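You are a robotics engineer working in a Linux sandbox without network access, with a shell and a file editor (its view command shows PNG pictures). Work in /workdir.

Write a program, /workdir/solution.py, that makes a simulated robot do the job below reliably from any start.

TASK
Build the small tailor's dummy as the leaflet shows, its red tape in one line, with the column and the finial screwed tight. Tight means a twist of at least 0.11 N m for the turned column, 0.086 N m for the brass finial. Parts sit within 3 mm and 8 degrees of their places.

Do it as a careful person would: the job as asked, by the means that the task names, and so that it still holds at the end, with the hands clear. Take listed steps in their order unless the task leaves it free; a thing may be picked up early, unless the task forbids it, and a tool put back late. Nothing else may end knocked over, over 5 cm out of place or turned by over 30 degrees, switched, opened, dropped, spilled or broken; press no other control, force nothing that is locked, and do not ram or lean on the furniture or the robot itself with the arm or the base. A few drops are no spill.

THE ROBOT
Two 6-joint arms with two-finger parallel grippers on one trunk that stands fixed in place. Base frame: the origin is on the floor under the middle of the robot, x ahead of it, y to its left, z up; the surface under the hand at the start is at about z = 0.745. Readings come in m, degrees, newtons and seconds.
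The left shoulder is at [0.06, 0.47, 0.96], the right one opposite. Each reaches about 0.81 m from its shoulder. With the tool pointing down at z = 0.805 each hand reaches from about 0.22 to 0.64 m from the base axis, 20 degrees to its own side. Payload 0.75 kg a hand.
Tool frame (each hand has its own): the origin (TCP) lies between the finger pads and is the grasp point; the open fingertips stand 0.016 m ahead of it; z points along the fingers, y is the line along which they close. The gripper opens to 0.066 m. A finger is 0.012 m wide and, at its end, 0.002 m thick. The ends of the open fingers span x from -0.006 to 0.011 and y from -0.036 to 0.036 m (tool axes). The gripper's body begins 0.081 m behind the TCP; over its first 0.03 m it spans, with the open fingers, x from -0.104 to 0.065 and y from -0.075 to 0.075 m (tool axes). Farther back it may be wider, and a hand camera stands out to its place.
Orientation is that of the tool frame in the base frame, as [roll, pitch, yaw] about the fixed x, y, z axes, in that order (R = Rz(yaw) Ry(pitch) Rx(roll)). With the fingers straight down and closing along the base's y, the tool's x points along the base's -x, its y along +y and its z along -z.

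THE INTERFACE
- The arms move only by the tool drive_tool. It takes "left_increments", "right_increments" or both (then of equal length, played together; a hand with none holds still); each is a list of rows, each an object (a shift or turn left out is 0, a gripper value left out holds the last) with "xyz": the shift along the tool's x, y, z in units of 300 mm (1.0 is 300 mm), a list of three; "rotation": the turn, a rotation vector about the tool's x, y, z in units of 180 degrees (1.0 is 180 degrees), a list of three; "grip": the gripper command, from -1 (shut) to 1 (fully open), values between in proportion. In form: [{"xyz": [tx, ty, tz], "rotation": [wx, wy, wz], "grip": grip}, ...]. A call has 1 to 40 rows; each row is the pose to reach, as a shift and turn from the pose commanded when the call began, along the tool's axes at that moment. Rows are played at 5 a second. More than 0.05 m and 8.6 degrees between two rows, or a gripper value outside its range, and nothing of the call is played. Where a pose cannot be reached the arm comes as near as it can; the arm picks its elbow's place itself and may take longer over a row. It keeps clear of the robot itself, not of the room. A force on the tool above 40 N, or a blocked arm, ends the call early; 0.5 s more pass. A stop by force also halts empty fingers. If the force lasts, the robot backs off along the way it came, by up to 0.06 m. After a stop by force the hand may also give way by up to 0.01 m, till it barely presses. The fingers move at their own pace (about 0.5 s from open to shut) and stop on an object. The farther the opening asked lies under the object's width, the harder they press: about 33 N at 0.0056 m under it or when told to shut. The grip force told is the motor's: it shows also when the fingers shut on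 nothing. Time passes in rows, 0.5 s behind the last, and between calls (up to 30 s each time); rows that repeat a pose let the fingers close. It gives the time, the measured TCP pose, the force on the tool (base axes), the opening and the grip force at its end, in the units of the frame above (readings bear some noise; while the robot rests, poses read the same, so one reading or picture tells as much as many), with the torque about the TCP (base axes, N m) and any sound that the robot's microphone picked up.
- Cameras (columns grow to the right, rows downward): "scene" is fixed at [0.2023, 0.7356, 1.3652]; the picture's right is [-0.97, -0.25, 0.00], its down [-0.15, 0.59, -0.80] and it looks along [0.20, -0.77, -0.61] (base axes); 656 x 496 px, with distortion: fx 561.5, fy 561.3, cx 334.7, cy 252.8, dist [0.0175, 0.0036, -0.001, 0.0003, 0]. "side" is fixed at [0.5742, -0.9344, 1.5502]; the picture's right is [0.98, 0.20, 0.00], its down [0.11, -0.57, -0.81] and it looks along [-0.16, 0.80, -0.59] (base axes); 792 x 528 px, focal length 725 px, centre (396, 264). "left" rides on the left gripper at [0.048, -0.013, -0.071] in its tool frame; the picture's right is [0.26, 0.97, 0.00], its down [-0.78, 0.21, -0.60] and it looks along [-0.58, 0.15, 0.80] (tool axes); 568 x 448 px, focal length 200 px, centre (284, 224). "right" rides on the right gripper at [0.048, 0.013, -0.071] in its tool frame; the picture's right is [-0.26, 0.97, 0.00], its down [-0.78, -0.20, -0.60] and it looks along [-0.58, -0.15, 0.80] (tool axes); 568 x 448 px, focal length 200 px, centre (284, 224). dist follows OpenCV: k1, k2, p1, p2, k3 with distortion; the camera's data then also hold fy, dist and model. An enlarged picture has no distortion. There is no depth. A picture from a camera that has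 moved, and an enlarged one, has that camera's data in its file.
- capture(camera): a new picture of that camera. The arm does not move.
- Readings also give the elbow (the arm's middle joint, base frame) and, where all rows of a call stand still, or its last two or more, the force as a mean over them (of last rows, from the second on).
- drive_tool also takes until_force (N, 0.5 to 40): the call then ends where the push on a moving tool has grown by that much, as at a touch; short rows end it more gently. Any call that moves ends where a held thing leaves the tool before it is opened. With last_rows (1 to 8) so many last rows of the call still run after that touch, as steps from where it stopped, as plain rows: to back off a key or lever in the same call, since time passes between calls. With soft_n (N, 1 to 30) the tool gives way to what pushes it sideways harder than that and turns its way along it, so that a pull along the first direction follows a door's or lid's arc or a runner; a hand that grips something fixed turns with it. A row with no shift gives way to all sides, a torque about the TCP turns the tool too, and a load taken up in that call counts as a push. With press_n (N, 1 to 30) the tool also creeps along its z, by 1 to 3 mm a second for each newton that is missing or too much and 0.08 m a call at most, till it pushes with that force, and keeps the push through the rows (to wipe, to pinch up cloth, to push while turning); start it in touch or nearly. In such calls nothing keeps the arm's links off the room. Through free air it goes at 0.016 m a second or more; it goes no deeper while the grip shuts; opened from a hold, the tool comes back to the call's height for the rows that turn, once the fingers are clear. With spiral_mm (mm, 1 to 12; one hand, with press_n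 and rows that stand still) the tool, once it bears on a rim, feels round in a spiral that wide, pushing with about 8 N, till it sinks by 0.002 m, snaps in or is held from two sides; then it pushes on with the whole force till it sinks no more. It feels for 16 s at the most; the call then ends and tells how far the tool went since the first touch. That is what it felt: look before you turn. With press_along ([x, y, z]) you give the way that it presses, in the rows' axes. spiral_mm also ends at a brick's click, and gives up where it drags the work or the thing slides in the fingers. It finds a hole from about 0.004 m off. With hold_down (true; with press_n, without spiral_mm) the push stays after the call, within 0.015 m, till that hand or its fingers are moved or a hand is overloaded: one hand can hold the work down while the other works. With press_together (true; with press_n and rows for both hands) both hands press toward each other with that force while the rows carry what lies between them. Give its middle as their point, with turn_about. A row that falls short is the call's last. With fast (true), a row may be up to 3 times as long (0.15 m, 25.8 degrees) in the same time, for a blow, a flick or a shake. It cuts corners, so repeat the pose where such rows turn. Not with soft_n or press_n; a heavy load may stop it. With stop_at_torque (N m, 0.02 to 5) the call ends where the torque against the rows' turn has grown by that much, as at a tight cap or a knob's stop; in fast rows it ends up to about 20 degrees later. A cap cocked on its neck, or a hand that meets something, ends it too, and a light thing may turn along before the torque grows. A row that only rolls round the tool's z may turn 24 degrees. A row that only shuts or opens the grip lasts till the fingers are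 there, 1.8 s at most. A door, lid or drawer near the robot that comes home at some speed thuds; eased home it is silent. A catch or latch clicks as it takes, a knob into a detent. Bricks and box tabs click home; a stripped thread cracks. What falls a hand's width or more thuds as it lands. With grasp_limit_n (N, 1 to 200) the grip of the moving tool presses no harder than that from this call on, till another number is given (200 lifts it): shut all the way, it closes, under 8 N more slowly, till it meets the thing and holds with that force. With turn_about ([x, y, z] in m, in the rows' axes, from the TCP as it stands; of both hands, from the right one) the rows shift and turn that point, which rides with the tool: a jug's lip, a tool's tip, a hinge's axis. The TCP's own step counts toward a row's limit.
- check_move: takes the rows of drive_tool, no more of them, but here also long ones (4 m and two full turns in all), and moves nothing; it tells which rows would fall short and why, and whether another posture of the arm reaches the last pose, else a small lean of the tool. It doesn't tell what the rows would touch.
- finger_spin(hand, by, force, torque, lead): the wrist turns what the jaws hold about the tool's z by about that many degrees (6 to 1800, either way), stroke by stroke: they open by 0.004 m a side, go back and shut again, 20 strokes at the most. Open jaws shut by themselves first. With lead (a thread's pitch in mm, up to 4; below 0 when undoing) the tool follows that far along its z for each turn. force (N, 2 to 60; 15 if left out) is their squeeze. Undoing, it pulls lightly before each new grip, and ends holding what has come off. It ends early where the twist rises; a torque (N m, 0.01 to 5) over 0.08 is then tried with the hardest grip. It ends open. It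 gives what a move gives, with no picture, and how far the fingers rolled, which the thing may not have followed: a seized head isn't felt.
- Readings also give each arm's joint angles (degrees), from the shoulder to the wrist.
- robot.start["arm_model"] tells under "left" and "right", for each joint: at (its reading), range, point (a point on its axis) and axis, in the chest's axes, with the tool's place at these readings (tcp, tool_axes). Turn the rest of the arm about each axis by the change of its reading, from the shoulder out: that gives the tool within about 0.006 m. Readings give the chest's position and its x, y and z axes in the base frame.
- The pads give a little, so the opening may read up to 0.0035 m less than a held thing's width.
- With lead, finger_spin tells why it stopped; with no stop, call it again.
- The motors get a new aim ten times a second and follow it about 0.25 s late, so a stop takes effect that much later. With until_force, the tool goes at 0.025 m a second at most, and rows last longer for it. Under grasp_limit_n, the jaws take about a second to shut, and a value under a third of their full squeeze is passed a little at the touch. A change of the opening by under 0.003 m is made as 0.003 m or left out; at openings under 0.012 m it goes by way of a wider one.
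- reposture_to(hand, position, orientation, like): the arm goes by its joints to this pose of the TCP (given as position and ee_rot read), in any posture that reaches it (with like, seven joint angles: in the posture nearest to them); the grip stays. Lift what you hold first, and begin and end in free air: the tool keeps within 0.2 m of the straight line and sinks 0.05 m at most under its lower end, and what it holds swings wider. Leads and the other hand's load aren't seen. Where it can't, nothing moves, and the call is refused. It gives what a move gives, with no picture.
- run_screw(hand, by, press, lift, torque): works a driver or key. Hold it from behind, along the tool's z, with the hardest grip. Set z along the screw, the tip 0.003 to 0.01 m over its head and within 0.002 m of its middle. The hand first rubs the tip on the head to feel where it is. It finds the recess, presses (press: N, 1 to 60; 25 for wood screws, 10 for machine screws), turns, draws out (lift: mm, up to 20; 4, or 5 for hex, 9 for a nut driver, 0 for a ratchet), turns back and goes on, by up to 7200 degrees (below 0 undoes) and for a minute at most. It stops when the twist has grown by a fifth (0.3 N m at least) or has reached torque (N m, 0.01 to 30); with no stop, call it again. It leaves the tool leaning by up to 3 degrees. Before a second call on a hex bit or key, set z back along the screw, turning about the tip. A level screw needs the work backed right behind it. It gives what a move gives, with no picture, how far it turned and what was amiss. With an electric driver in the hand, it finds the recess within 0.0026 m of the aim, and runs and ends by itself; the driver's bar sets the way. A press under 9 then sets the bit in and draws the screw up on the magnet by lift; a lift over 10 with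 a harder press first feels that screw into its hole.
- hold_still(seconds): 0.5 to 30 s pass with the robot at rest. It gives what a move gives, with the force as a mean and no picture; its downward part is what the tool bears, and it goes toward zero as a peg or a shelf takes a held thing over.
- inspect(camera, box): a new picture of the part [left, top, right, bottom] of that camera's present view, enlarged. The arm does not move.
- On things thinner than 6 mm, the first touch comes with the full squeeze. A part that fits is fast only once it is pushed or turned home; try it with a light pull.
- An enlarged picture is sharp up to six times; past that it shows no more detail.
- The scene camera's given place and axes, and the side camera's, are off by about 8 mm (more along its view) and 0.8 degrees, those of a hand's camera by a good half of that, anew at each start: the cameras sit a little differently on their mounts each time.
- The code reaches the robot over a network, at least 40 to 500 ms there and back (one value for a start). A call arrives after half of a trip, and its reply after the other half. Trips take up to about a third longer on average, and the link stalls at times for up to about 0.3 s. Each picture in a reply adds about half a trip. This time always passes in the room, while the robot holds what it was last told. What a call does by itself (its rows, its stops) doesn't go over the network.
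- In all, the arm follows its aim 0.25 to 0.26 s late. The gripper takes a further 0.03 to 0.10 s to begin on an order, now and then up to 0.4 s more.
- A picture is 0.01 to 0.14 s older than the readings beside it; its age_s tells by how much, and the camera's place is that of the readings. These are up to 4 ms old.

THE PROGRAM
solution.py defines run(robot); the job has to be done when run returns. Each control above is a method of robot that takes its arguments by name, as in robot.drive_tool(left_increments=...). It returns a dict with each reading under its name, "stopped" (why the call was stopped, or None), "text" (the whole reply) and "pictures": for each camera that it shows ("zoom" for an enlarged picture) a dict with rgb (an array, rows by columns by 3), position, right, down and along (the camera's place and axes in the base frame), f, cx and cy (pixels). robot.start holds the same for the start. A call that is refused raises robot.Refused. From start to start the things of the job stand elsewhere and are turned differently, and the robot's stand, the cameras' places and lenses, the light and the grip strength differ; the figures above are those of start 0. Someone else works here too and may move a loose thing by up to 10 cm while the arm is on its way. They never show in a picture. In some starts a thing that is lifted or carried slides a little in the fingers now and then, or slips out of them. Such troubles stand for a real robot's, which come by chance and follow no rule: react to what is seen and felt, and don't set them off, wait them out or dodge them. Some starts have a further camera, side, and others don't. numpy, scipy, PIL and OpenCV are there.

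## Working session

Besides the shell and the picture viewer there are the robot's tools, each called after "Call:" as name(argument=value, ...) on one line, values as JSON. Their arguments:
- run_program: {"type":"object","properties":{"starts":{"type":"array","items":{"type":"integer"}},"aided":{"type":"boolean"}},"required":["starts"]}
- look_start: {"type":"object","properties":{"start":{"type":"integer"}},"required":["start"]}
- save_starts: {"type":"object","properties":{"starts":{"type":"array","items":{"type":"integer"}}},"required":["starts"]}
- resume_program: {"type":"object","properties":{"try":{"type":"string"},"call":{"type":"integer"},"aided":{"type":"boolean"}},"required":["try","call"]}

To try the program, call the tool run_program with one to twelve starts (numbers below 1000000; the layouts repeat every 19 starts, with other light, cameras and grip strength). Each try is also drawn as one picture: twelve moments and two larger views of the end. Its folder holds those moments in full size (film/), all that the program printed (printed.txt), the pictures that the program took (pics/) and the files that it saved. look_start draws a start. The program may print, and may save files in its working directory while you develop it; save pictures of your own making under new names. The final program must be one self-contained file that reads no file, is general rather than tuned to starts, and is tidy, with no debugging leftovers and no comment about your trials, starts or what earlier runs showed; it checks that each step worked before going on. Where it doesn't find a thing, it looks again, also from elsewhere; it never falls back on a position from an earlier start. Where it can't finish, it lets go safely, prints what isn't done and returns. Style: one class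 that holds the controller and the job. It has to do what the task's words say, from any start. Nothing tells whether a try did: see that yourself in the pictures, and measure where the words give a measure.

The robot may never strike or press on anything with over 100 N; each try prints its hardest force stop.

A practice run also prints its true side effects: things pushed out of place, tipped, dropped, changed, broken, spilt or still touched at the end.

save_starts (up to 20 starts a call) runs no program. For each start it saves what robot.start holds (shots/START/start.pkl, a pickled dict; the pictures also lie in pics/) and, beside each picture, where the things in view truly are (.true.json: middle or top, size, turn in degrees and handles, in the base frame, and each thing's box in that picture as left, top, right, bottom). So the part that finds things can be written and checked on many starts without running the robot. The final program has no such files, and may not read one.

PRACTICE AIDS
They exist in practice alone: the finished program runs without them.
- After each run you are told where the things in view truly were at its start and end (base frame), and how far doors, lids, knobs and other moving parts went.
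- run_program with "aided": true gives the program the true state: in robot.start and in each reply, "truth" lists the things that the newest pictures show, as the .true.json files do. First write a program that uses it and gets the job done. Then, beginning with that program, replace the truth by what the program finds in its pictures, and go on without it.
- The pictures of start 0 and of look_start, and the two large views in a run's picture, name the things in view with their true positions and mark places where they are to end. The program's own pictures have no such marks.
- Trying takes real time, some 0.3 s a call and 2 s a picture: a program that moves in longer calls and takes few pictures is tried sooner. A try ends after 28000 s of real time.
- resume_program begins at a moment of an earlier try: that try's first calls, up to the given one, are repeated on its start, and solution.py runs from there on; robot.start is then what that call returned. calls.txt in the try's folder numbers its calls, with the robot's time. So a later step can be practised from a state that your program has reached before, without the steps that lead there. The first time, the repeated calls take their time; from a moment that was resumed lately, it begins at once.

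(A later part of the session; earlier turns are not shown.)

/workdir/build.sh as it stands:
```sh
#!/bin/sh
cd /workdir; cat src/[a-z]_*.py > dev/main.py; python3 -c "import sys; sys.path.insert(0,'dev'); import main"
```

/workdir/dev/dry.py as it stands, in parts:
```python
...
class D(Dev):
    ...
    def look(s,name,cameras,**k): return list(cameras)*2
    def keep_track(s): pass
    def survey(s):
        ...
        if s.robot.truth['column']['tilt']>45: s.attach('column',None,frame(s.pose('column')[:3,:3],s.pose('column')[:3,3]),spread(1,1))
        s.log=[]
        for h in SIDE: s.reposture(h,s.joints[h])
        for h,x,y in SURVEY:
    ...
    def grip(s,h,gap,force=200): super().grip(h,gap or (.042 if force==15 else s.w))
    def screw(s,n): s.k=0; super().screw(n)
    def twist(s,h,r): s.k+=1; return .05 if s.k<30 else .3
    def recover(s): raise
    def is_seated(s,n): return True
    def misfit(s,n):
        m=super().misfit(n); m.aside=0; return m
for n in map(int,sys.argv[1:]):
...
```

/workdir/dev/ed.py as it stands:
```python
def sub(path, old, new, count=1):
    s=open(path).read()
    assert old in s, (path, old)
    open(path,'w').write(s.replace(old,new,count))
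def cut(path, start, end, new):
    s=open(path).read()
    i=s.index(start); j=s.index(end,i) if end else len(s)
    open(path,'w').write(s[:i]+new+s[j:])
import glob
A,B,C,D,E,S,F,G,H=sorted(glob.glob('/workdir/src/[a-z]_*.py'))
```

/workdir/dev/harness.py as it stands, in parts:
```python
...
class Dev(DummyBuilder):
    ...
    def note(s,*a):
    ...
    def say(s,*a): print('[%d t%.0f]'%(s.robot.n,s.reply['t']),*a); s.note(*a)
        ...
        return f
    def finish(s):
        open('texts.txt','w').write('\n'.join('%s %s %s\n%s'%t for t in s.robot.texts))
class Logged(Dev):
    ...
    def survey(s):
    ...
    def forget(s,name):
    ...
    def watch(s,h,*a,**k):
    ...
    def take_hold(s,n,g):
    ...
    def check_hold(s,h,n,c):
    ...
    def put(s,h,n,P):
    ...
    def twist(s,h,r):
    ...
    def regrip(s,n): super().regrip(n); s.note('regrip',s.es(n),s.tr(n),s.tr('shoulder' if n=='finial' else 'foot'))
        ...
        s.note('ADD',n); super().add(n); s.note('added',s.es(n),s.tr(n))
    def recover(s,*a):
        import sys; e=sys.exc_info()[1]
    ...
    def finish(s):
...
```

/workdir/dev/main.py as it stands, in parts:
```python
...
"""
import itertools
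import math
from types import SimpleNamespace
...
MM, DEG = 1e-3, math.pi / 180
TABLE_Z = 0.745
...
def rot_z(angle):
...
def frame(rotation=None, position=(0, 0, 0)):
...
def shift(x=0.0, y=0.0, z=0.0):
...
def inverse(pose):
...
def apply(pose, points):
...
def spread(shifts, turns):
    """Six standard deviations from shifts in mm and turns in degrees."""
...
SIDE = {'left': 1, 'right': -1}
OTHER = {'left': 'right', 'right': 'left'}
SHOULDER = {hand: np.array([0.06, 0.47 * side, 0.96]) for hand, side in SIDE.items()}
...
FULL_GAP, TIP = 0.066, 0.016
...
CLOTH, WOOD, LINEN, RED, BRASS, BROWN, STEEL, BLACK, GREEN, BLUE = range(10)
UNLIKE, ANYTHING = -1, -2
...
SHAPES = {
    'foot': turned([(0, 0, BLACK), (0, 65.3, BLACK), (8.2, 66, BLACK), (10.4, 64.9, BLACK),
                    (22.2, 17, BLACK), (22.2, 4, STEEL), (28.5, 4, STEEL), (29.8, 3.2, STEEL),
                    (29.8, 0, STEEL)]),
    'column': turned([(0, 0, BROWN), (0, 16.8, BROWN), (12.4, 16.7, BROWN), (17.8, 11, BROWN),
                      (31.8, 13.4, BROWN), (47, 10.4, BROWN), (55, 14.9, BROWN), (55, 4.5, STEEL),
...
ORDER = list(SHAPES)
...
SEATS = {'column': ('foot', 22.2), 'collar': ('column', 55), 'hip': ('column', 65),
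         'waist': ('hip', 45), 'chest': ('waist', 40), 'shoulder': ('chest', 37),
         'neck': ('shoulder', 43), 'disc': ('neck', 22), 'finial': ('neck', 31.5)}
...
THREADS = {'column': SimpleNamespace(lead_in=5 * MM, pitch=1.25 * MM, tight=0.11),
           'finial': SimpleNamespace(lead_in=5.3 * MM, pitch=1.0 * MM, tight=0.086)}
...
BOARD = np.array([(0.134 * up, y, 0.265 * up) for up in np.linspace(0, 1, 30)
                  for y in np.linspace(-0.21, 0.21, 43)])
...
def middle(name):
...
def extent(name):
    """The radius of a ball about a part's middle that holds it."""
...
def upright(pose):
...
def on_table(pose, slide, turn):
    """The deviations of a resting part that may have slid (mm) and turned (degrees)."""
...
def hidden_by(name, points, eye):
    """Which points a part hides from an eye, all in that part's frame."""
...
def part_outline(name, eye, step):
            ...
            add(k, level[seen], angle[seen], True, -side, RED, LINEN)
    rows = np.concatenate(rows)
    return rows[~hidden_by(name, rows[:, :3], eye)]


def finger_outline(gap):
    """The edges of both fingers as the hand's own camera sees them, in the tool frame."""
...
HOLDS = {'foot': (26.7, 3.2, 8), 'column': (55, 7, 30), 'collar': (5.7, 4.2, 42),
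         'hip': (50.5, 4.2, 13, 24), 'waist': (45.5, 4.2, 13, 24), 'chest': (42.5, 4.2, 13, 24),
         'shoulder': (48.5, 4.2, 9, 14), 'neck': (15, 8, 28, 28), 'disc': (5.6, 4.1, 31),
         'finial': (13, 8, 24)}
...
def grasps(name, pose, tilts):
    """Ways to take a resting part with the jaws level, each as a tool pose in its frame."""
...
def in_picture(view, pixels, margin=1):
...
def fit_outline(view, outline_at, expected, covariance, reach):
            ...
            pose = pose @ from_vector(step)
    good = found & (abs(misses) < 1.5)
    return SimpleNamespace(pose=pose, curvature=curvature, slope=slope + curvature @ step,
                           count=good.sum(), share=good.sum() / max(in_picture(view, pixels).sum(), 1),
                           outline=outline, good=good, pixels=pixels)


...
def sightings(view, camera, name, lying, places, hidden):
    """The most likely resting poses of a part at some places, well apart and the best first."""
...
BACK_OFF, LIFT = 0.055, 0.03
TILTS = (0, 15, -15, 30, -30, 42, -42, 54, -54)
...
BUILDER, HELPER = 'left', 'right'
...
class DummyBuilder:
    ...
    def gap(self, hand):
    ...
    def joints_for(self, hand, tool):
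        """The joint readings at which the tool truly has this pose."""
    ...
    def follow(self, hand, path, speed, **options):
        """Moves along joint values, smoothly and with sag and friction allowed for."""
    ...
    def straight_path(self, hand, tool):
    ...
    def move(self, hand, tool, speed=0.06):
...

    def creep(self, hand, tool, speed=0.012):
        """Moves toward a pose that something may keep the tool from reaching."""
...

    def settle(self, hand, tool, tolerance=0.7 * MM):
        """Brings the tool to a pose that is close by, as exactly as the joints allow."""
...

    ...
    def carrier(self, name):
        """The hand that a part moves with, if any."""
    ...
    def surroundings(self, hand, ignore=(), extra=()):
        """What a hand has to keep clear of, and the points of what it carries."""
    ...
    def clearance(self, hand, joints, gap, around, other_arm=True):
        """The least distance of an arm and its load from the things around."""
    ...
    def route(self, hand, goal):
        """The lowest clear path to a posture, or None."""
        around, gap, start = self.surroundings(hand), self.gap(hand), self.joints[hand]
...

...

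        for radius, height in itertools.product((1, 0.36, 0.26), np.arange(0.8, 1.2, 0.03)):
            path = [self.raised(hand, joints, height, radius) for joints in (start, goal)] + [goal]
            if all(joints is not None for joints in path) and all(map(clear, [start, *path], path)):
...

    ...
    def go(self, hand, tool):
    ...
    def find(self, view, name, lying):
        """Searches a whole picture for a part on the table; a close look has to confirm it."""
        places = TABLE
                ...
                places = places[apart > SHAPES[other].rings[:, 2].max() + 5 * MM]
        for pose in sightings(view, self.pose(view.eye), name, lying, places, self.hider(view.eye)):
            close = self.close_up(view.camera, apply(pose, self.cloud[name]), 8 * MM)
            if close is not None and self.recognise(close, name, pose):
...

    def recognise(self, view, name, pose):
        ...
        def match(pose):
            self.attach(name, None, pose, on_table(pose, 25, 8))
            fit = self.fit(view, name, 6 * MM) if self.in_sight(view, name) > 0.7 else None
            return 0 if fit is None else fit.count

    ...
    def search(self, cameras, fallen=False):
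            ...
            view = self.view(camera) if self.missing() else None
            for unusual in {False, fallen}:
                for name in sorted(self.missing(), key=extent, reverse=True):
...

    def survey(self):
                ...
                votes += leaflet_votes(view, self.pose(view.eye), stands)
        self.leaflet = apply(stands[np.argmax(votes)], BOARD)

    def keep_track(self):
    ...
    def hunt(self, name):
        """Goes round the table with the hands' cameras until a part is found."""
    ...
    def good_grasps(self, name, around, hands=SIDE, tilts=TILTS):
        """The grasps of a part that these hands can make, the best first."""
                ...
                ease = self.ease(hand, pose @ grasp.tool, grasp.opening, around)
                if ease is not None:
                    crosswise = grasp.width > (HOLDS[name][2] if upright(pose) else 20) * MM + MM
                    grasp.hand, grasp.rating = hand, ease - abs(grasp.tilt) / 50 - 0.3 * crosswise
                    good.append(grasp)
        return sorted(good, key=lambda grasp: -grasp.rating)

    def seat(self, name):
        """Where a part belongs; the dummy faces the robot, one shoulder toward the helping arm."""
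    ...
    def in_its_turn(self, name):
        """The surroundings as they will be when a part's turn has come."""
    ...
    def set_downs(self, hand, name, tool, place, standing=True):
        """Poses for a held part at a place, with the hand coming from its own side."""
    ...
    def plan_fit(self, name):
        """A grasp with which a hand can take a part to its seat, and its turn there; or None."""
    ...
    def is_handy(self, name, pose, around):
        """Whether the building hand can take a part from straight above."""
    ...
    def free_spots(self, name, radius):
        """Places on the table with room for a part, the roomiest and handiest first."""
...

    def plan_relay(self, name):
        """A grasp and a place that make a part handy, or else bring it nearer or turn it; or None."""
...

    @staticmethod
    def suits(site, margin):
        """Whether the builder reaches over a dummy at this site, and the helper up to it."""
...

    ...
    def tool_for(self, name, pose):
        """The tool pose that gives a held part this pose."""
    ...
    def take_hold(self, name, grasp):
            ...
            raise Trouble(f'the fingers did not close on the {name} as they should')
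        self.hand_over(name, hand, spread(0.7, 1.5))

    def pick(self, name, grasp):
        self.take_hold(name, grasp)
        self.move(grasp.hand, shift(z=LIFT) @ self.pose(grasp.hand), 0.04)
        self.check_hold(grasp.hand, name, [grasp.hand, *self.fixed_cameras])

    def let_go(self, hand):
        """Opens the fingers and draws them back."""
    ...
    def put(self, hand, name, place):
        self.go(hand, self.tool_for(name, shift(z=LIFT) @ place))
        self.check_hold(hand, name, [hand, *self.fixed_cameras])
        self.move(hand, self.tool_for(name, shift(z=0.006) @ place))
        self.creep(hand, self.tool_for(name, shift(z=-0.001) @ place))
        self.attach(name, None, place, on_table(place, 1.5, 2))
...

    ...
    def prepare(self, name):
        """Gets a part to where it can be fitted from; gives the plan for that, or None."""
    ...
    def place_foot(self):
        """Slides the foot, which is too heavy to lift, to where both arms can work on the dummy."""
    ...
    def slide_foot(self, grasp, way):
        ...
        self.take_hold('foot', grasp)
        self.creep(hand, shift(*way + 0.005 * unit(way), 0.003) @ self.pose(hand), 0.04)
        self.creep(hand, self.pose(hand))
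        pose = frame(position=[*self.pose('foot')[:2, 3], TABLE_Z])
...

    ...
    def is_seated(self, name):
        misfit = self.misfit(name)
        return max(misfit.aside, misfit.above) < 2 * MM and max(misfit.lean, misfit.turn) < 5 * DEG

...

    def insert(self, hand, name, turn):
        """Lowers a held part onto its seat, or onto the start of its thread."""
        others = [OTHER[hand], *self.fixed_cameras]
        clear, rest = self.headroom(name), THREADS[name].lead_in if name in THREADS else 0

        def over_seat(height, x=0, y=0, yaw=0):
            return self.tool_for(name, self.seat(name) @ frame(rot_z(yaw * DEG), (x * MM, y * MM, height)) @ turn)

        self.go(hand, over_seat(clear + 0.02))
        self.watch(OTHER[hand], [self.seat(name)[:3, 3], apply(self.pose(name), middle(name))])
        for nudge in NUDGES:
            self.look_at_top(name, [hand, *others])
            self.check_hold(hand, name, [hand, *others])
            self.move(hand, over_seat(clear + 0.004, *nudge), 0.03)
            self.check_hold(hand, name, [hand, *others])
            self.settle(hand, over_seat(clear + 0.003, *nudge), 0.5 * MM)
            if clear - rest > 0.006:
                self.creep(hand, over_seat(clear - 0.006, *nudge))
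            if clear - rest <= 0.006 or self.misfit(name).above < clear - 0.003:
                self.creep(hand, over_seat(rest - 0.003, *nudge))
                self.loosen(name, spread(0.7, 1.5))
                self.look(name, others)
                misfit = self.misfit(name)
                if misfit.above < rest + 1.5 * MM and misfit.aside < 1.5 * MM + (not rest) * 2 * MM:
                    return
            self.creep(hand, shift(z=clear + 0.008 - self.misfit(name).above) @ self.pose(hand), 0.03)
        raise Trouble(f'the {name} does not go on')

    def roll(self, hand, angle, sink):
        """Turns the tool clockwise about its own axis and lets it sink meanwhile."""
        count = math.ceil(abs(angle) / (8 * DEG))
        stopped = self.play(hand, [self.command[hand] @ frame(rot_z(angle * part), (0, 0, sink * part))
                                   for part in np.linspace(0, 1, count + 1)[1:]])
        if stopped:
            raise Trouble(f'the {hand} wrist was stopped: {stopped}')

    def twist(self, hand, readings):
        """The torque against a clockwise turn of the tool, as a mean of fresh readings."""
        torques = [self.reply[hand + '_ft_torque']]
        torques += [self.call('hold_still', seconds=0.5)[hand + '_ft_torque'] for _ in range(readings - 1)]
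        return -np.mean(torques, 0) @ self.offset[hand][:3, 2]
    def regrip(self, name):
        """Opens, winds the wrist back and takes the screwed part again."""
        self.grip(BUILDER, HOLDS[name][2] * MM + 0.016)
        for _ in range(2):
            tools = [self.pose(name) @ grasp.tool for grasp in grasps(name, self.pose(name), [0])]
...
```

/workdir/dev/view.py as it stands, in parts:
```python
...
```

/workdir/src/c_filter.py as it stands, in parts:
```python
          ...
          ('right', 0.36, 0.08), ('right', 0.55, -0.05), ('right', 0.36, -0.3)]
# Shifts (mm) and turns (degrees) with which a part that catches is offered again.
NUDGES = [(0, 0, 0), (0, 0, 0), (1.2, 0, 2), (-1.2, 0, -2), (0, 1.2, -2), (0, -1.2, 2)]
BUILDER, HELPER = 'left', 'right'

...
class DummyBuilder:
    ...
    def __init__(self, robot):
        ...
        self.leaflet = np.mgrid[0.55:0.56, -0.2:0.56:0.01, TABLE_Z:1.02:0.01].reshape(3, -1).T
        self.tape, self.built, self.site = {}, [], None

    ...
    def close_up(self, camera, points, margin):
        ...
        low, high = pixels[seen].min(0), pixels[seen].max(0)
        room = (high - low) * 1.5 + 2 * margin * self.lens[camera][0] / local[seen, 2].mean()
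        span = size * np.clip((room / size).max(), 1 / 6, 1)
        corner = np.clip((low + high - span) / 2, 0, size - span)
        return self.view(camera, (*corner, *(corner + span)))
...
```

View /workdir/v/a.png

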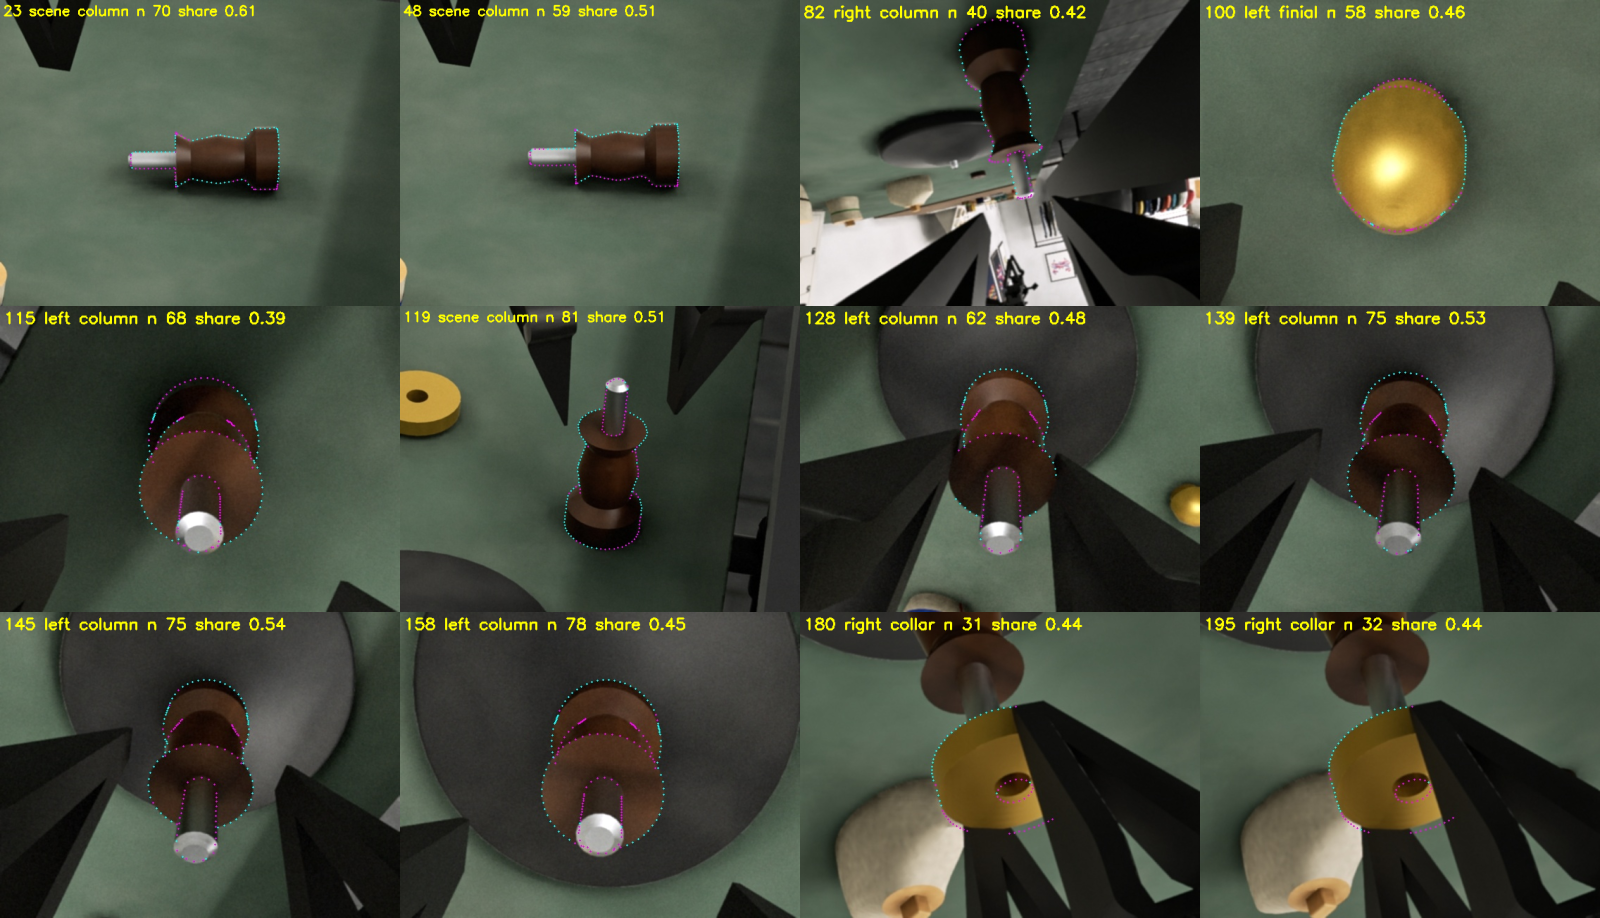

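```bash
cd /workdir; python3 - <<'E'
import sys; sys.path.insert(0,'dev')
from ed import *
sub(B,'''    rows = np.concatenate(rows)
    return rows[~hidden_by(name, rows[:, :3], eye)]
''','''    rows = np.concatenate(rows)
    rows = rows[~hidden_by(name, rows[:, :3], eye)]
    against_itself = hidden_by(name, rows[:, :3], 10 * middle(name) - 9 * eye + 0 * eye) if False else hidden_by(name, rows[:, :3], 2 * rows[:, :3] - eye)
    return rows[~(against_itself & (rows[:, 10] == UNLIKE))]
''')
sub(B,"hidden_by(name, rows[:, :3], 10 * middle(name) - 9 * eye + 0 * eye) if False else ","")
sub(B,'''    good = found & (abs(misses) < 1.5)
''','''    good = found & (abs(misses) < 1.5)
    due = good | in_picture(view, pixels) & (outline[:, 9] != STEEL)
''')
sub(B,"share=good.sum() / max(in_picture(view, pixels).sum(), 1)","share=good.sum() / max(due.sum(), 1)")
sub(C,'''        room = (high - low) * 1.5 + 2 * margin * self.lens[camera][0] / local[seen, 2].mean()
        span = size * np.clip((room / size).max(), 1 / 6, 1)
''','''        scale = self.lens[camera][0] / local[seen, 2].mean()
        room = (high - low) * 1.5 + 2 * margin * scale
        span = size * min(max(*room / size, 1 / 6, scale * MM / 6), 1)
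''')
# planning: relays of a lying part
cut(F,"    def plan_relay(","    @staticmethod\n    def suits",'''    def can_be_stood_up(self, name, pose, around):
        """Whether a hand can take a lying part from its top end."""
        return any((self.ease(hand, pose @ grasp.tool, grasp.opening, around) or 0) > 0.1
                   for grasp in grasps(name, pose, TILTS) if grasp.tool[2, 2] < -0.45 for hand in SIDE)

    def plan_relay(self, name):
        """A grasp and a place that make a part handy, or else bring it nearer or turn it; or None."""
        pose, options = self.pose(name), {}
        around, later = self.surroundings(BUILDER, ignore=[name]), self.in_its_turn(name)
        for grasp in self.good_grasps(name, around):
            options.setdefault((grasp.hand, *np.round(grasp.tool[2, [0, 2]], 1)), grasp)
        reach = math.dist(pose[:2, 3], SHOULDER[BUILDER][:2]) if upright(pose) else math.inf
        aims = [(True, lambda place: self.is_handy(name, place, later)),
                (True, lambda place: math.dist(place[:2, 3], SHOULDER[BUILDER][:2]) < reach - 0.05),
                (upright(pose), lambda place: upright(pose) or self.can_be_stood_up(name, place, around)),
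                (upright(pose), lambda place: True)]
        for standing, suits in aims:
            for spot in self.free_spots(name, SHAPES[name].radius if standing else extent(name)):
                for grasp in options.values() if not standing or suits(shift(*spot)) else ():
                    for place in self.set_downs(grasp.hand, name, grasp.tool, spot, standing):
                        ease = self.ease(grasp.hand, place @ grasp.tool, grasp.opening, around)
                        if (ease or 0) > 0.1 and suits(place):
                            return grasp, place
        return None

''')
E
./build.sh; cd /tmp; timeout 560 python3 /workdir/dev/dry.py 13 3 9 15 2 2>&1 | cut -c1-400
```

```text
The dummy is built.
13 9s sim 649 col:r-30>(27,-5) col:l0>(24,-3) col:l-30>(25,2) col:l0 col:l0 hip:r-42 wai:l0 che:l0 sho:l0 nec:l15 dis:l0 fin:l0
The dummy is built.
3 8s sim 694 col:l-15>(32,1) col:l0>(30,0) col:l-54>(31,4) nec:r-42>(43,12) col:l0 col:l0 hip:l-15 wai:l0 che:l-30 sho:l0 nec:l0 dis:l15 fin:l0
The dummy is built.
9 6s sim 627 col:l15>(23,12) col:l30>(25,12) col:l0 col:l0 hip:l-30 wai:l0 che:l-15 sho:l0 nec:l30 dis:l0 fin:l0
The dummy is built.
15 12s sim 657 foo:l0>(30,22) col:l0>(40,38) col:l-42>(41,40) fin:l0>(47,18) col:l0 col:l0 hip:l42 wai:l0 che:l0 sho:l0 nec:l0 dis:l15 fin:l0
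The dummy is built.
2 6s sim 639 foo:l0>(37,16) col:r30>(31,4) nec:r-15>(27,10) col:l0 col:l0 hip:r-42 wai:l0 che:l-30 sho:l0 nec:l0 dis:l15 fin:l0
```

```bash
cd /workdir; python3 - <<'E'
import sys; sys.path.insert(0,'dev')
from ed import *
sub(A,"import itertools\n","import contextlib\nimport itertools\n")
cut(C,"# Shifts (mm) and turns (degrees) with which","BUILDER, HELPER","")
sub(C,"self.tape, self.built, self.site = {}, [], None","self.tape, self.built, self.site, self.taken_from = {}, [], None, None\n        self.surveyed = False")
sub(E,'''        for radius, height in itertools.product((1, 0.36, 0.26), np.arange(0.8, 1.2, 0.03)):
''','''        heights = np.roll(np.arange(0.81, 1.21, 0.03), 0 if len(around.load) else -2)
        for radius, height in itertools.product((1, 0.36, 0.26), heights):
''')
sub(E,'"""The lowest clear path to a posture, or None."""','"""A low but clear path to a posture, or None."""')
sub(S,'''        for pose in sightings(view, self.pose(view.eye), name, lying, places, self.hider(view.eye)):
''','''        poses = sightings(view, self.pose(view.eye), name, lying, places, self.hider(view.eye))
        if self.built and name == ORDER[len(self.built)] and not lying:
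            poses += [self.seat(name) @ shift(z=height) for height in (0, self.headroom(name))]
        for pose in poses:
''')
sub(S,"for a part on the table; a close look has to confirm it.","for a part, on the table or on the dummy.")
sub(S,'''            self.attach(name, None, pose, on_table(pose, 25, 8))
''','''            raised = pose[2, 3] > TABLE_Z + 0.02 and upright(pose)
            self.attach(name, None, pose, spread(4, 5) if raised else on_table(pose, 25, 8))
''')
sub(S,"for unusual in {False, fallen}:","for unusual in (False, True) if fallen else (False,):")
sub(S,'''        self.leaflet = apply(stands[np.argmax(votes)], BOARD)
''','''        self.leaflet, self.surveyed = apply(stands[np.argmax(votes)], BOARD), True
''')
sub(F,'''                if ease is not None:
                    plans.append((grasp.rating + ease, grasp, inverse(seat) @ pose))
''','''                if ease is not None:
                    stroke = self.joints_for(grasp.hand, pose @ grasp.tool)[5] * (name in THREADS)
                    plans.append((grasp.rating + ease + 0.25 * stroke, grasp, inverse(seat) @ pose))
''')
sub(G,'''        self.take_hold(name, grasp)
        self.move(grasp.hand, shift(z=LIFT)''','''        self.take_hold(name, grasp)
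        self.taken_from = self.pose(name)
        self.move(grasp.hand, shift(z=LIFT)''')
sub(G,'''        self.check_hold(hand, name, [hand, *self.fixed_cameras])
        self.move(hand, self.tool_for(name, shift(z=0.006) @ place))
''','''        with contextlib.suppress(Trouble):
            self.check_hold(hand, name, [hand, *self.fixed_cameras])
        self.move(hand, self.tool_for(name, shift(z=0.006) @ place))
''')
sub(G,'''        self.hand_over(name, hand, spread(0.7, 1.5))
''','''        self.hand_over(name, hand, spread(0.7, 1.5))
        self.taken_from = None
''')
sub(H,"max(misfit.aside, misfit.above) < 2 * MM and max(misfit.lean, misfit.turn) < 5 * DEG","max(misfit.aside, misfit.above) < 2.8 * MM and max(misfit.lean, misfit.turn) < 6 * DEG")
cut(H,"    def insert(","    def roll(",'''    def insert(self, hand, name, turn):
        """Lowers a held part onto its seat, or onto the start of its thread."""
        cameras = [hand, OTHER[hand], *self.fixed_cameras]
        clear, rest = self.headroom(name), THREADS[name].lead_in if name in THREADS else 0

        def over_seat(height, x=0.0, y=0.0, yaw=0.0):
            return self.tool_for(name, self.seat(name) @ frame(rot_z(yaw), (x, y, height)) @ turn)

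        def press(height, enough):
            """Heads for a height, and stirs the part a little if it catches above another."""
            self.creep(hand, over_seat(height))
            for radius in (0.8 * MM, 1.6 * MM):
                if self.misfit(name).above > enough:
                    stir = [over_seat(height - MM, radius * math.cos(2 * angle),
                                      radius * math.sin(2 * angle), 1.5 * DEG * math.sin(angle))
                            for angle in np.linspace(0, 2 * math.pi, 17)]
                    self.creep(hand, *stir, over_seat(height), speed=0.005)
            return self.misfit(name).above < enough + MM

        self.go(hand, over_seat(clear + 0.02))
        self.watch(OTHER[hand], [self.seat(name)[:3, 3], apply(self.pose(name), middle(name))])
        for _ in range(3):
            self.look_at_top(name, cameras)
            self.check_hold(hand, name, cameras)
            self.move(hand, over_seat(clear + 0.004), 0.03)
            self.check_hold(hand, name, cameras)
            self.settle(hand, over_seat(clear + 0.003), 0.5 * MM)
            if name in THREADS:
                press(rest - 0.003, (clear + rest) / 2)
                self.loosen(name, spread(0.7, 1.5))
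                self.look(name, cameras[1:])
                misfit = self.misfit(name)
                if max(misfit.above - rest, misfit.aside) < 1.5 * MM:
                    return
            elif press(clear - 0.007, clear - 0.004) and press(-0.003, 0.002):
                return
            rise = clear + 0.008 - self.misfit(name).above
            self.creep(hand, shift(z=rise) @ self.pose(hand), speed=0.03)
        raise Trouble(f'the {name} does not go on')

''')
cut(D,"    def creep(","    def settle(",'''    def creep(self, hand, *tools, speed=0.012):
        """Moves through poses that something may keep the tool from reaching."""
        path = self.straight_path(hand, tools[0]) + [self.joints_for(hand, tool) for tool in tools[1:]]
        stopped, _ = self.follow(hand, path, speed)
        if stopped:
            raise Trouble(f'the {hand} arm was stopped: {stopped}')

''')
sub(G,"@ self.pose(hand), 0.04)\n        self.creep","@ self.pose(hand), speed=0.04)\n        self.creep")
sub(H,'''        """Opens, winds the wrist back and takes the screwed part again."""
        self.grip(BUILDER, HOLDS[name][2] * MM + 0.016)
''','''        """Winds the open hand back and takes the screwed part again."""
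''')
cut(H,"    def screw(",None,'''    def stroke(self, name, idle):
        """Turns a part as far as the wrist goes; tells if the twist got well over tight."""
        thread, start, step = THREADS[name], self.joints[BUILDER][5], 16 * DEG
        height = np.clip(self.misfit(name).above, 0, thread.lead_in)
        while self.joints[BUILDER][5] > -145 * DEG:
            self.roll(BUILDER, step, thread.pitch * step / (2 * math.pi))
            idle.append(self.twist(BUILDER, 1))
            rise = idle[-1] - np.median(idle)
            if rise > 0.04:
                rise = self.twist(BUILDER, 4) - np.median(idle)
            if rise > 1.3 * thread.tight + 0.015:
                return True
            step = (4 if rise > 0.04 else 16) * DEG
        sunk = thread.pitch * (start - self.joints[BUILDER][5]) / (2 * math.pi)
        self.mount(name, max(height - sunk, 0), spread((0.2, 0.2, 0.5), 0.3))
        return False

    def screw(self, name, begun):
        """Screws a held part tight and lets go of it."""
        idle = [0.05, 0.05]
        self.taken_from = None
        for count in range(14):
            if (count or not begun) and self.stroke(name, idle):
                break
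            if self.carrier(name):
                self.hand_over(name, SEATS[name][0], spread(0.5, 0.5))
            self.grip(BUILDER, HOLDS[name][2] * MM + 0.016)
            if name == 'finial' and count == 0:
                self.steady()
            self.regrip(name)
        else:
            raise Trouble(f'the {name} does not get tight')
        if name == 'finial':
            self.roll(BUILDER, -NECK_PLAY, 0)

    def verify(self, name):
        """Measures a part that was fitted; tells if it sits right."""
        cameras = [*SIDE, *self.fixed_cameras]
        self.look_at_top(name, cameras)
        for slack in (1, 4, 8):
            self.loosen(name, spread(slack, 1.5 * slack))
            if self.look(name, cameras):
                return self.is_seated(name)
        self.forget(name)
        raise Trouble(f'the {name} did not stay on')

    def add(self, name):
        """Fits the next part, or goes on from where an earlier attempt has left it."""
        self.hunt(name)
        begun = self.misfit(name).aside < 4 * MM
        if name in THREADS or not begun or not self.verify(name):
            plan = self.plan_fit(name) if begun else self.prepare(name)
            if plan is None:
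                raise Trouble(f'no hand can fit the {name} from where it is')
            grasp, turn = plan
            if name in THREADS and begun:
                self.take_hold(name, grasp)
            else:
                self.pick(name, grasp)
                self.insert(grasp.hand, name, turn)
            if name in THREADS:
                self.screw(name, begun)
            self.mount(name, 0, spread(1, 1))
            self.let_go(grasp.hand)
            if name == 'finial':
                self.grip(HELPER, FULL_GAP)
                self.move(HELPER, self.pose(HELPER) @ shift(z=-0.1))
            if not self.verify(name):
                raise Trouble(f'the {name} does not sit right')
        self.mount(name, 0, spread((0.35, 0.35, 0.2), (0.2, 0.2, 1)))
        self.built.append(name)

    def build(self):
        if not self.surveyed:
            self.survey()
        self.keep_track()
        if not self.built:
            self.place_foot()
        if len(self.built) == 1:
            for name in ORDER[1:]:
                self.prepare(name)
        for name in ORDER[len(self.built):]:
            self.keep_track()
            self.add(name)

    def put_back(self, hand):
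        """Returns a part that a hand still carries to where it came from."""
        for name in [name for name in self.parts() if self.parent[name] == hand]:
            if self.gap(hand) < 2 * MM:
                self.forget(name)
            elif self.taken_from is None:
                self.hand_over(name, None, spread(2, 2))
            else:
                self.creep(hand, shift(z=LIFT) @ self.pose(hand), speed=0.03)
                self.put(hand, name, self.taken_from)

    def withdraw(self, hand):
        """Opens a hand that is near something and draws it back."""
        for name in [name for name in self.parts() if self.parent[name] == hand]:
            self.forget(name)
        for _ in range(2):
            room = self.clearance(hand, self.joints[hand], self.gap(hand), self.surroundings(hand), False)
            if room < 0.012 or self.pose(hand)[2, 3] < TABLE_Z + 0.07:
                self.let_go(hand)

    def clear_hands(self):
        """Empties both hands and takes them out of the way, as far as that can be done."""
        steps = (self.put_back, self.put_back, self.withdraw, self.park, self.park)
        for step, hand in itertools.product(steps, SIDE):
            with contextlib.suppress(Trouble):
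                step(hand)

    def run(self):
        troubles = []
        while len(self.built) < len(ORDER):
            try:
                self.build()
            except Trouble as trouble:
                print(f'Trouble: {trouble}.')
                troubles.append(str(trouble))
            self.clear_hands()
            if troubles and (len(troubles) > 15 or troubles.count(troubles[-1]) > 3):
                break
        left = ORDER[len(self.built):]
        print('Not fitted: ' + ', '.join(left) + '.' if left else 'The dummy is built.')


def run(robot):
    DummyBuilder(robot).run()
''')
sub(C,"BUILDER, HELPER = ","# How far tightening the finial turns the neck on its tenon.\nNECK_PLAY = 3.5 * DEG\nBUILDER, HELPER = ")
cut('dev/harness.py',"    def recover(s,*a):","    def finish(s):\n        super()",'''    def build(s):
        try: super().build()
        except Trouble as e:
            s.say('recover',repr(e),' < '.join('%s:%d'%(f.name,f.lineno) for f in traceback.extract_tb(e.__traceback__)[::-1][:5] if 'main' in f.filename)); s.troubles=getattr(s,'troubles',0)+1
            if s.troubles>s.patience: raise RuntimeError('enough')
            raise
    patience=4
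''')
sub('dev/dry.py',"def screw(s,n): s.k=0; super().screw(n)","def screw(s,n,b): s.k=0; super().screw(n,b)")
sub('dev/dry.py',"    def recover(s): raise\n","    def build(s):\n        try: super().build()\n        except Trouble as e: raise RuntimeError(str(e)) from e\n")
sub('dev/dry.py',"        s.log=[]\n","        s.log=[]; s.surveyed=True\n")
sub('dev/dry.py',"m=super().misfit(n); m.aside=0; return m","m=super().misfit(n); m.aside*=m.aside>.01; return m")
sub('dev/dry.py',"    def keep_track","    def note(s,*a): pass\n    def keep_track")
E
./build.sh; cd /tmp; (timeout 560 python3 /workdir/dev/dry.py 0 1 2 3 4 5 6 7 8 9 > d1.txt 2>&1 &  timeout 560 python3 /workdir/dev/dry.py 10 11 12 13 14 15 16 17 18 > d2.txt 2>&1; wait); cat d1.txt d2.txt | grep -v 'is built' | cut -c1-300
```

```text
0 7s sim 608 col:r30>(25,0) nec:r-30>(45,8) fin:l-15>(45,16) col:l0 col:l-15 hip:l15 wai:l0 che:r-30 sho:l0 nec:l15 dis:l0 fin:l0
1 7s sim 641 foo:l-15>(33,12) col:r-30>(27,2) hip:l42>(43,34) col:l0 col:l0 hip:l0 wai:l0 che:r-30 sho:l-15 nec:l0 dis:l-30 fin:l0
2 6s sim 619 foo:l0>(37,16) col:r30>(31,4) nec:r-15>(27,10) col:l0 col:l0 hip:r-42 wai:l0 che:l-30 sho:l0 nec:l0 dis:l15 fin:l0
3 8s sim 675 col:l-15>(32,1) col:l0>(30,0) col:l-54>(31,4) nec:r-42>(43,12) col:l0 col:l0 hip:l-15 wai:l0 che:l-30 sho:l0 nec:l0 dis:l15 fin:l0
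4 6s sim 684 col:l0>(27,16) fin:l0>(35,6) foo:l-30>(39,18) col:r-30>(27,4) hip:r-15>(45,4) che:r0>(37,-1) col:l0 col:l0 hip:l-15 wai:l0 che:l-15 sho:l0 nec:l0 dis:l0 fin:l0
5 5s sim 551 col:l-30>(37,32) col:l0 col:l-15 hip:r-30 wai:l0 che:l-15 sho:l0 nec:l0 dis:l0 fin:l0
6 6s sim 646 foo:l0>(35,14) col:r-42>(27,2) hip:r0>(37,-1) fin:l0>(25,20) col:l0 col:l0 hip:l15 wai:l0 che:r-42 sho:l0 nec:r-42 dis:l0 fin:l0
7 6s sim 694 col:l0>(33,27) foo:l-15>(37,16) col:l42>(49,22) che:r-15>(25,2) nec:l0>(25,12) fin:l30>(37,56) col:l0 col:l0 hip:r-42 wai:l0 che:l0 sho:l0 nec:l0 dis:l0 fin:l0
8 4s sim 582 col:l30>(47,18) col:l0 col:l0 hip:l-30 wai:l0 che:l0 sho:l0 nec:l0 dis:l30 fin:l0
9 6s sim 609 col:l15>(23,12) col:l30>(25,12) col:l0 col:l0 hip:l-30 wai:l0 che:l-15 sho:l0 nec:l30 dis:l0 fin:l0
10 8s sim 658 col:l0>(35,30) fin:l0>(49,26) foo:l-15>(39,18) col:l-30>(27,20) che:r0>(25,8) col:l0 col:l0 hip:l0 wai:l0 che:l0 sho:l0 nec:l0 dis:l0 fin:l0
11 5s sim 615 foo:l0>(33,21) col:l30>(51,26) fin:l0>(31,6) col:l0 col:l0 hip:l0 wai:l0 che:l-30 sho:l0 nec:l-30 dis:l-15 fin:l0
12 5s sim 622 col:l-30>(41,12) hip:r0>(25,2) col:l0 col:l0 hip:l0 wai:l0 che:l15 sho:l0 nec:l0 dis:l-15 fin:l0
13 11s sim 629 col:r-30>(27,-5) col:l0>(24,-3) col:l-30>(25,2) col:l0 col:l0 hip:r-42 wai:l0 che:l0 sho:l0 nec:l15 dis:l0 fin:l0
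14 6s sim 625 col:r-30>(25,2) dis:l0>(27,22) foo:r-30>(33,12) col:l0 col:l0 hip:r-30 wai:l0 che:r-30 sho:l-15 nec:l-30 dis:l0 fin:l0
15 11s sim 638 foo:l0>(30,22) col:l0>(40,38) col:l-42>(41,40) fin:l0>(47,18) col:l0 col:l0 hip:l42 wai:l0 che:l0 sho:l0 nec:l0 dis:l15 fin:l0
16 6s sim 644 col:l0>(39,10) foo:l0>(33,21) col:l30>(45,16) che:l-54>(49,26) col:l0 col:l0 hip:l0 wai:l0 che:l0 sho:l-15 nec:l-30 dis:l0 fin:l0
17 5s sim 593 col:l30>(45,16) nec:l-30>(49,22) fin:l-15>(43,34) col:l0 col:l-15 hip:r-30 wai:l0 che:r-30 sho:l-15 nec:l0 dis:l0 fin:l0
18 4s sim 600 foo:l0>(35,20) col:r-42>(31,4) col:l0 col:l0 hip:l-30 wai:l0 che:l0 sho:l0 nec:l0 dis:l30 fin:l0
```

Call:
run_program(starts=[0,2], aided=true)

```text
start 0: the program ran to its end; ended at 1310 s after 927 calls; force stops 0; side effects: none; picture: runs/028_start0/film.png
truly, at the start (base frame, m): dummy foot middle [0.315, 0.116, 0.76], turned -161.0 degrees; brass collar middle [0.348, -0.06, 0.75], turned -157.0 degrees; hip block middle [0.524, 0.104, 0.772], turned 91.0 degrees; waist block middle [0.582, 0.282, 0.77], turned 42.0 degrees; chest block middle [0.441, -0.068, 0.768], turned -179.0 degrees; shoulder block middle [0.437, 0.257, 0.771], turned -163.0 degrees; neck block middle [0.587, -0.198, 0.764], turned 20.0 degrees; neck disc middle [0.331, 0.334, 0.75], turned 170.0 degrees; turned column middle [0.331, -0.236, 0.761], turned 11.0 degrees; brass finial middle [0.448, 0.018, 0.759], turned -146.0 degrees
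truly, at the end (base frame, m): dummy foot middle [0.314, 0.116, 0.76], turned -161.0 degrees; brass collar middle [0.314, 0.116, 0.827], turned -167.0 degrees; hip block middle [0.315, 0.115, 0.86], turned -114.0 degrees; waist block middle [0.315, 0.115, 0.902], turned -114.0 degrees; chest block middle [0.311, 0.116, 0.941], turned -113.0 degrees; shoulder block middle [0.312, 0.116, 0.981], turned -113.0 degrees; neck block middle [0.451, 0.083, 0.764], turned 53.0 degrees; neck disc middle [0.331, 0.334, 0.75], turned 170.0 degrees; turned column middle [0.314, 0.116, 0.808], turned 48.0 degrees; brass finial middle [0.453, 0.162, 0.759], turned -139.0 degrees; new rubber middle [0.394, -0.84, 0.765], turned -90.0 degrees; wooden rest middle [0.394, -0.84, 0.753], turned -90.0 degrees; clamp bar middle [0.49, -0.84, 0.751], turned -87.0 degrees
[88 t105] survey leaflet (-8,4,-0) cpu 25
[693 t982] recover Trouble('the chest is not where it was') look_at_top:1605 < verify:1735 < add:1764 < build:1780
Trouble: the chest is not where it was.
[763 t1076] recover Trouble('the chest is not where it was') look_at_top:1605 < verify:1735 < add:1764 < build:1780
Trouble: the chest is not where it was.
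[851 t1202] recover Trouble('the chest is not where it was') look_at_top:1605 < verify:1735 < add:1764 < build:1780
Trouble: the chest is not where it was.
[921 t1290] recover Trouble('the chest is not where it was') look_at_top:1605 < verify:1735 < add:1764 < build:1780
Trouble: the chest is not where it was.
Not fitted: shoulder, neck, disc, finial.
[927 t1309] end cpu 105 hip -114 wai -114 che -113 sho -113 nec 53

start 2: the program ran to its end; ended at 1042 s after 909 calls; force stops 0; side effects: none; picture: runs/028_start2/film.png
truly, at the start (base frame, m): dummy foot middle [0.443, 0.102, 0.76], turned -55.0 degrees; brass collar middle [0.352, 0.286, 0.75], turned 114.0 degrees; hip block middle [0.457, -0.238, 0.772], turned 105.0 degrees; waist block middle [0.364, 0.426, 0.77], turned 113.0 degrees; chest block middle [0.345, -0.117, 0.768], turned -150.0 degrees; shoulder block middle [0.558, 0.395, 0.771], turned -73.0 degrees; neck block middle [0.538, -0.114, 0.764], turned 116.0 degrees; neck disc middle [0.444, 0.25, 0.75], turned 58.0 degrees; turned column middle [0.462, -0.066, 0.761], turned -113.0 degrees; brass finial middle [0.471, 0.335, 0.759], turned 8.0 degrees; leaflet middle [0.757, 0.074, 0.878], turned -92.0 degrees
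truly, at the end (base frame, m): dummy foot middle [0.38, 0.16, 0.76], turned -63.0 degrees; brass collar middle [0.38, 0.159, 0.827], turned 112.0 degrees; hip block middle [0.381, 0.159, 0.86], turned -117.0 degrees; waist block middle [0.381, 0.159, 0.902], turned -117.0 degrees; chest block middle [0.378, 0.16, 0.941], turned -117.0 degrees; shoulder block middle [0.379, 0.16, 0.981], turned -117.0 degrees; neck block middle [0.255, 0.078, 0.764], turned -174.0 degrees; neck disc middle [0.444, 0.25, 0.75], turned 58.0 degrees; turned column middle [0.38, 0.16, 0.808], turned 60.0 degrees; brass finial middle [0.471, 0.335, 0.759], turned 8.0 degrees
[113 t90] survey neck(-0.7,0.3,0,0.6,0)* leaflet (-1,3,1) cpu 37
[305 t357] forget hip(16.8,-57,0.5,-4.9,0) keep_track
[885 t1022] recover Trouble('the chest is not where it was') look_at_top:1605 < verify:1735 < add:1764 < build:1780
Trouble: the chest is not where it was.
[897 t1037] recover Trouble('the chest is not where it was') look_at_top:1605 < verify:1735 < add:1747 < build:1780
Trouble: the chest is not where it was.
[903 t1037] recover Trouble('the chest is not where it was') look_at_top:1605 < verify:1735 < add:1747 < build:1780
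Trouble: the chest is not where it was.
[909 t1037] recover Trouble('the chest is not where it was') look_at_top:1605 < verify:1735 < add:1747 < build:1780
Trouble: the chest is not where it was.
Not fitted: shoulder, neck, disc, finial.
[909 t1037] end cpu 101 hip -117 wai -117 che -117 sho -117 nec -174
```

```bash
cd /workdir; grep -n -B14 -m1 'recover' runs/028_start0/log.txt | cut -c1-170; python3 dev/bad.py 028_start0 $(grep -B8 -m1 'recover' runs/028_start0/log.txt | grep ' fit ' | awk '{print $4}' | head -6)
```

```text
531-[681 t969] misfit shoulder aside 0.9 above 8.6 lean 0.5 turn 0.0 shoulder(-0.6,-1.4,-0.1,0.3,0.5) shoulder [0.312, 0.115, 0.989] yaw -114.0 tilt 0 [[0.5, 0.0, 8.0]]
532-[682 t976] misfit shoulder aside 0.7 above 2.9 lean 0.1 turn 0.0 shoulder(-1.5,-0.5,-0.8,0.2,0.1) shoulder [0.313, 0.114, 0.984] yaw -114.0 tilt 0 [[1.6, -0.6, -1.2]]
533-[682 t976] misfit shoulder aside 0.7 above 2.9 lean 0.1 turn 0.0 shoulder(-1.5,-0.5,-0.8,0.2,0.1) shoulder [0.313, 0.114, 0.984] yaw -114.0 tilt 0 [[1.6, -0.6, -1.2]]
534-[683 t978] misfit shoulder aside 0.7 above -0.1 lean 0.1 turn 0.0 shoulder(-0.9,-0.7,-0.8,0.3,0.1) shoulder [0.312, 0.114, 0.981] yaw -114.0 tilt 0 [[1.2, -2.1, 2.1]]
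535-[683 t978] misfit shoulder aside 0.7 above -0.1 lean 0.1 turn 0.0 shoulder(-0.9,-0.7,-0.8,0.3,0.1) shoulder [0.312, 0.114, 0.981] yaw -114.0 tilt 0 [[1.2, -2.1, 2.1]]
536-[683 t978] misfit shoulder aside 0.7 above -0.1 lean 0.1 turn 0.0 shoulder(-0.9,-0.7,-0.8,0.3,0.1) shoulder [0.312, 0.114, 0.981] yaw -114.0 tilt 0 [[1.2, -2.1, 2.1]]
537-[686 t982]      fit 298 left chest None chest(-1.7,-1.9,-0.7,0.3,0)
538-[687 t982]      fit 299 right chest n 59 share 0.44 sur 0.3 chest(-1.7,-1.9,-0.7,0.3,0)
539-[688 t982]      fit 300 scene chest n 116 share 0.50 sur 0.4 chest(-1.7,-1.9,-0.7,0.3,0)
540-[689 t982]      fit 301 side chest n 105 share 0.51 sur 0.2 chest(-1.7,-1.9,-0.7,0.3,0)
541-[690 t982]      fit 302 left chest None chest(-1.7,-1.9,-0.7,0.3,0)
542-[691 t982]      fit 303 right chest n 8 share 0.07 sur 3.4 chest(-1.7,-1.9,-0.7,0.3,0)
543-[692 t982]      fit 304 scene chest n 108 share 0.49 sur 0.3 chest(-1.7,-1.9,-0.7,0.3,0)
544-[693 t982]      fit 305 side chest n 105 share 0.52 sur 0.1 chest(-1.7,-1.9,-0.7,0.3,0)
545:[693 t982] recover Trouble('the chest is not where it was') look_at_top:1605 < verify:1735 < add:1764 < build:1780
```

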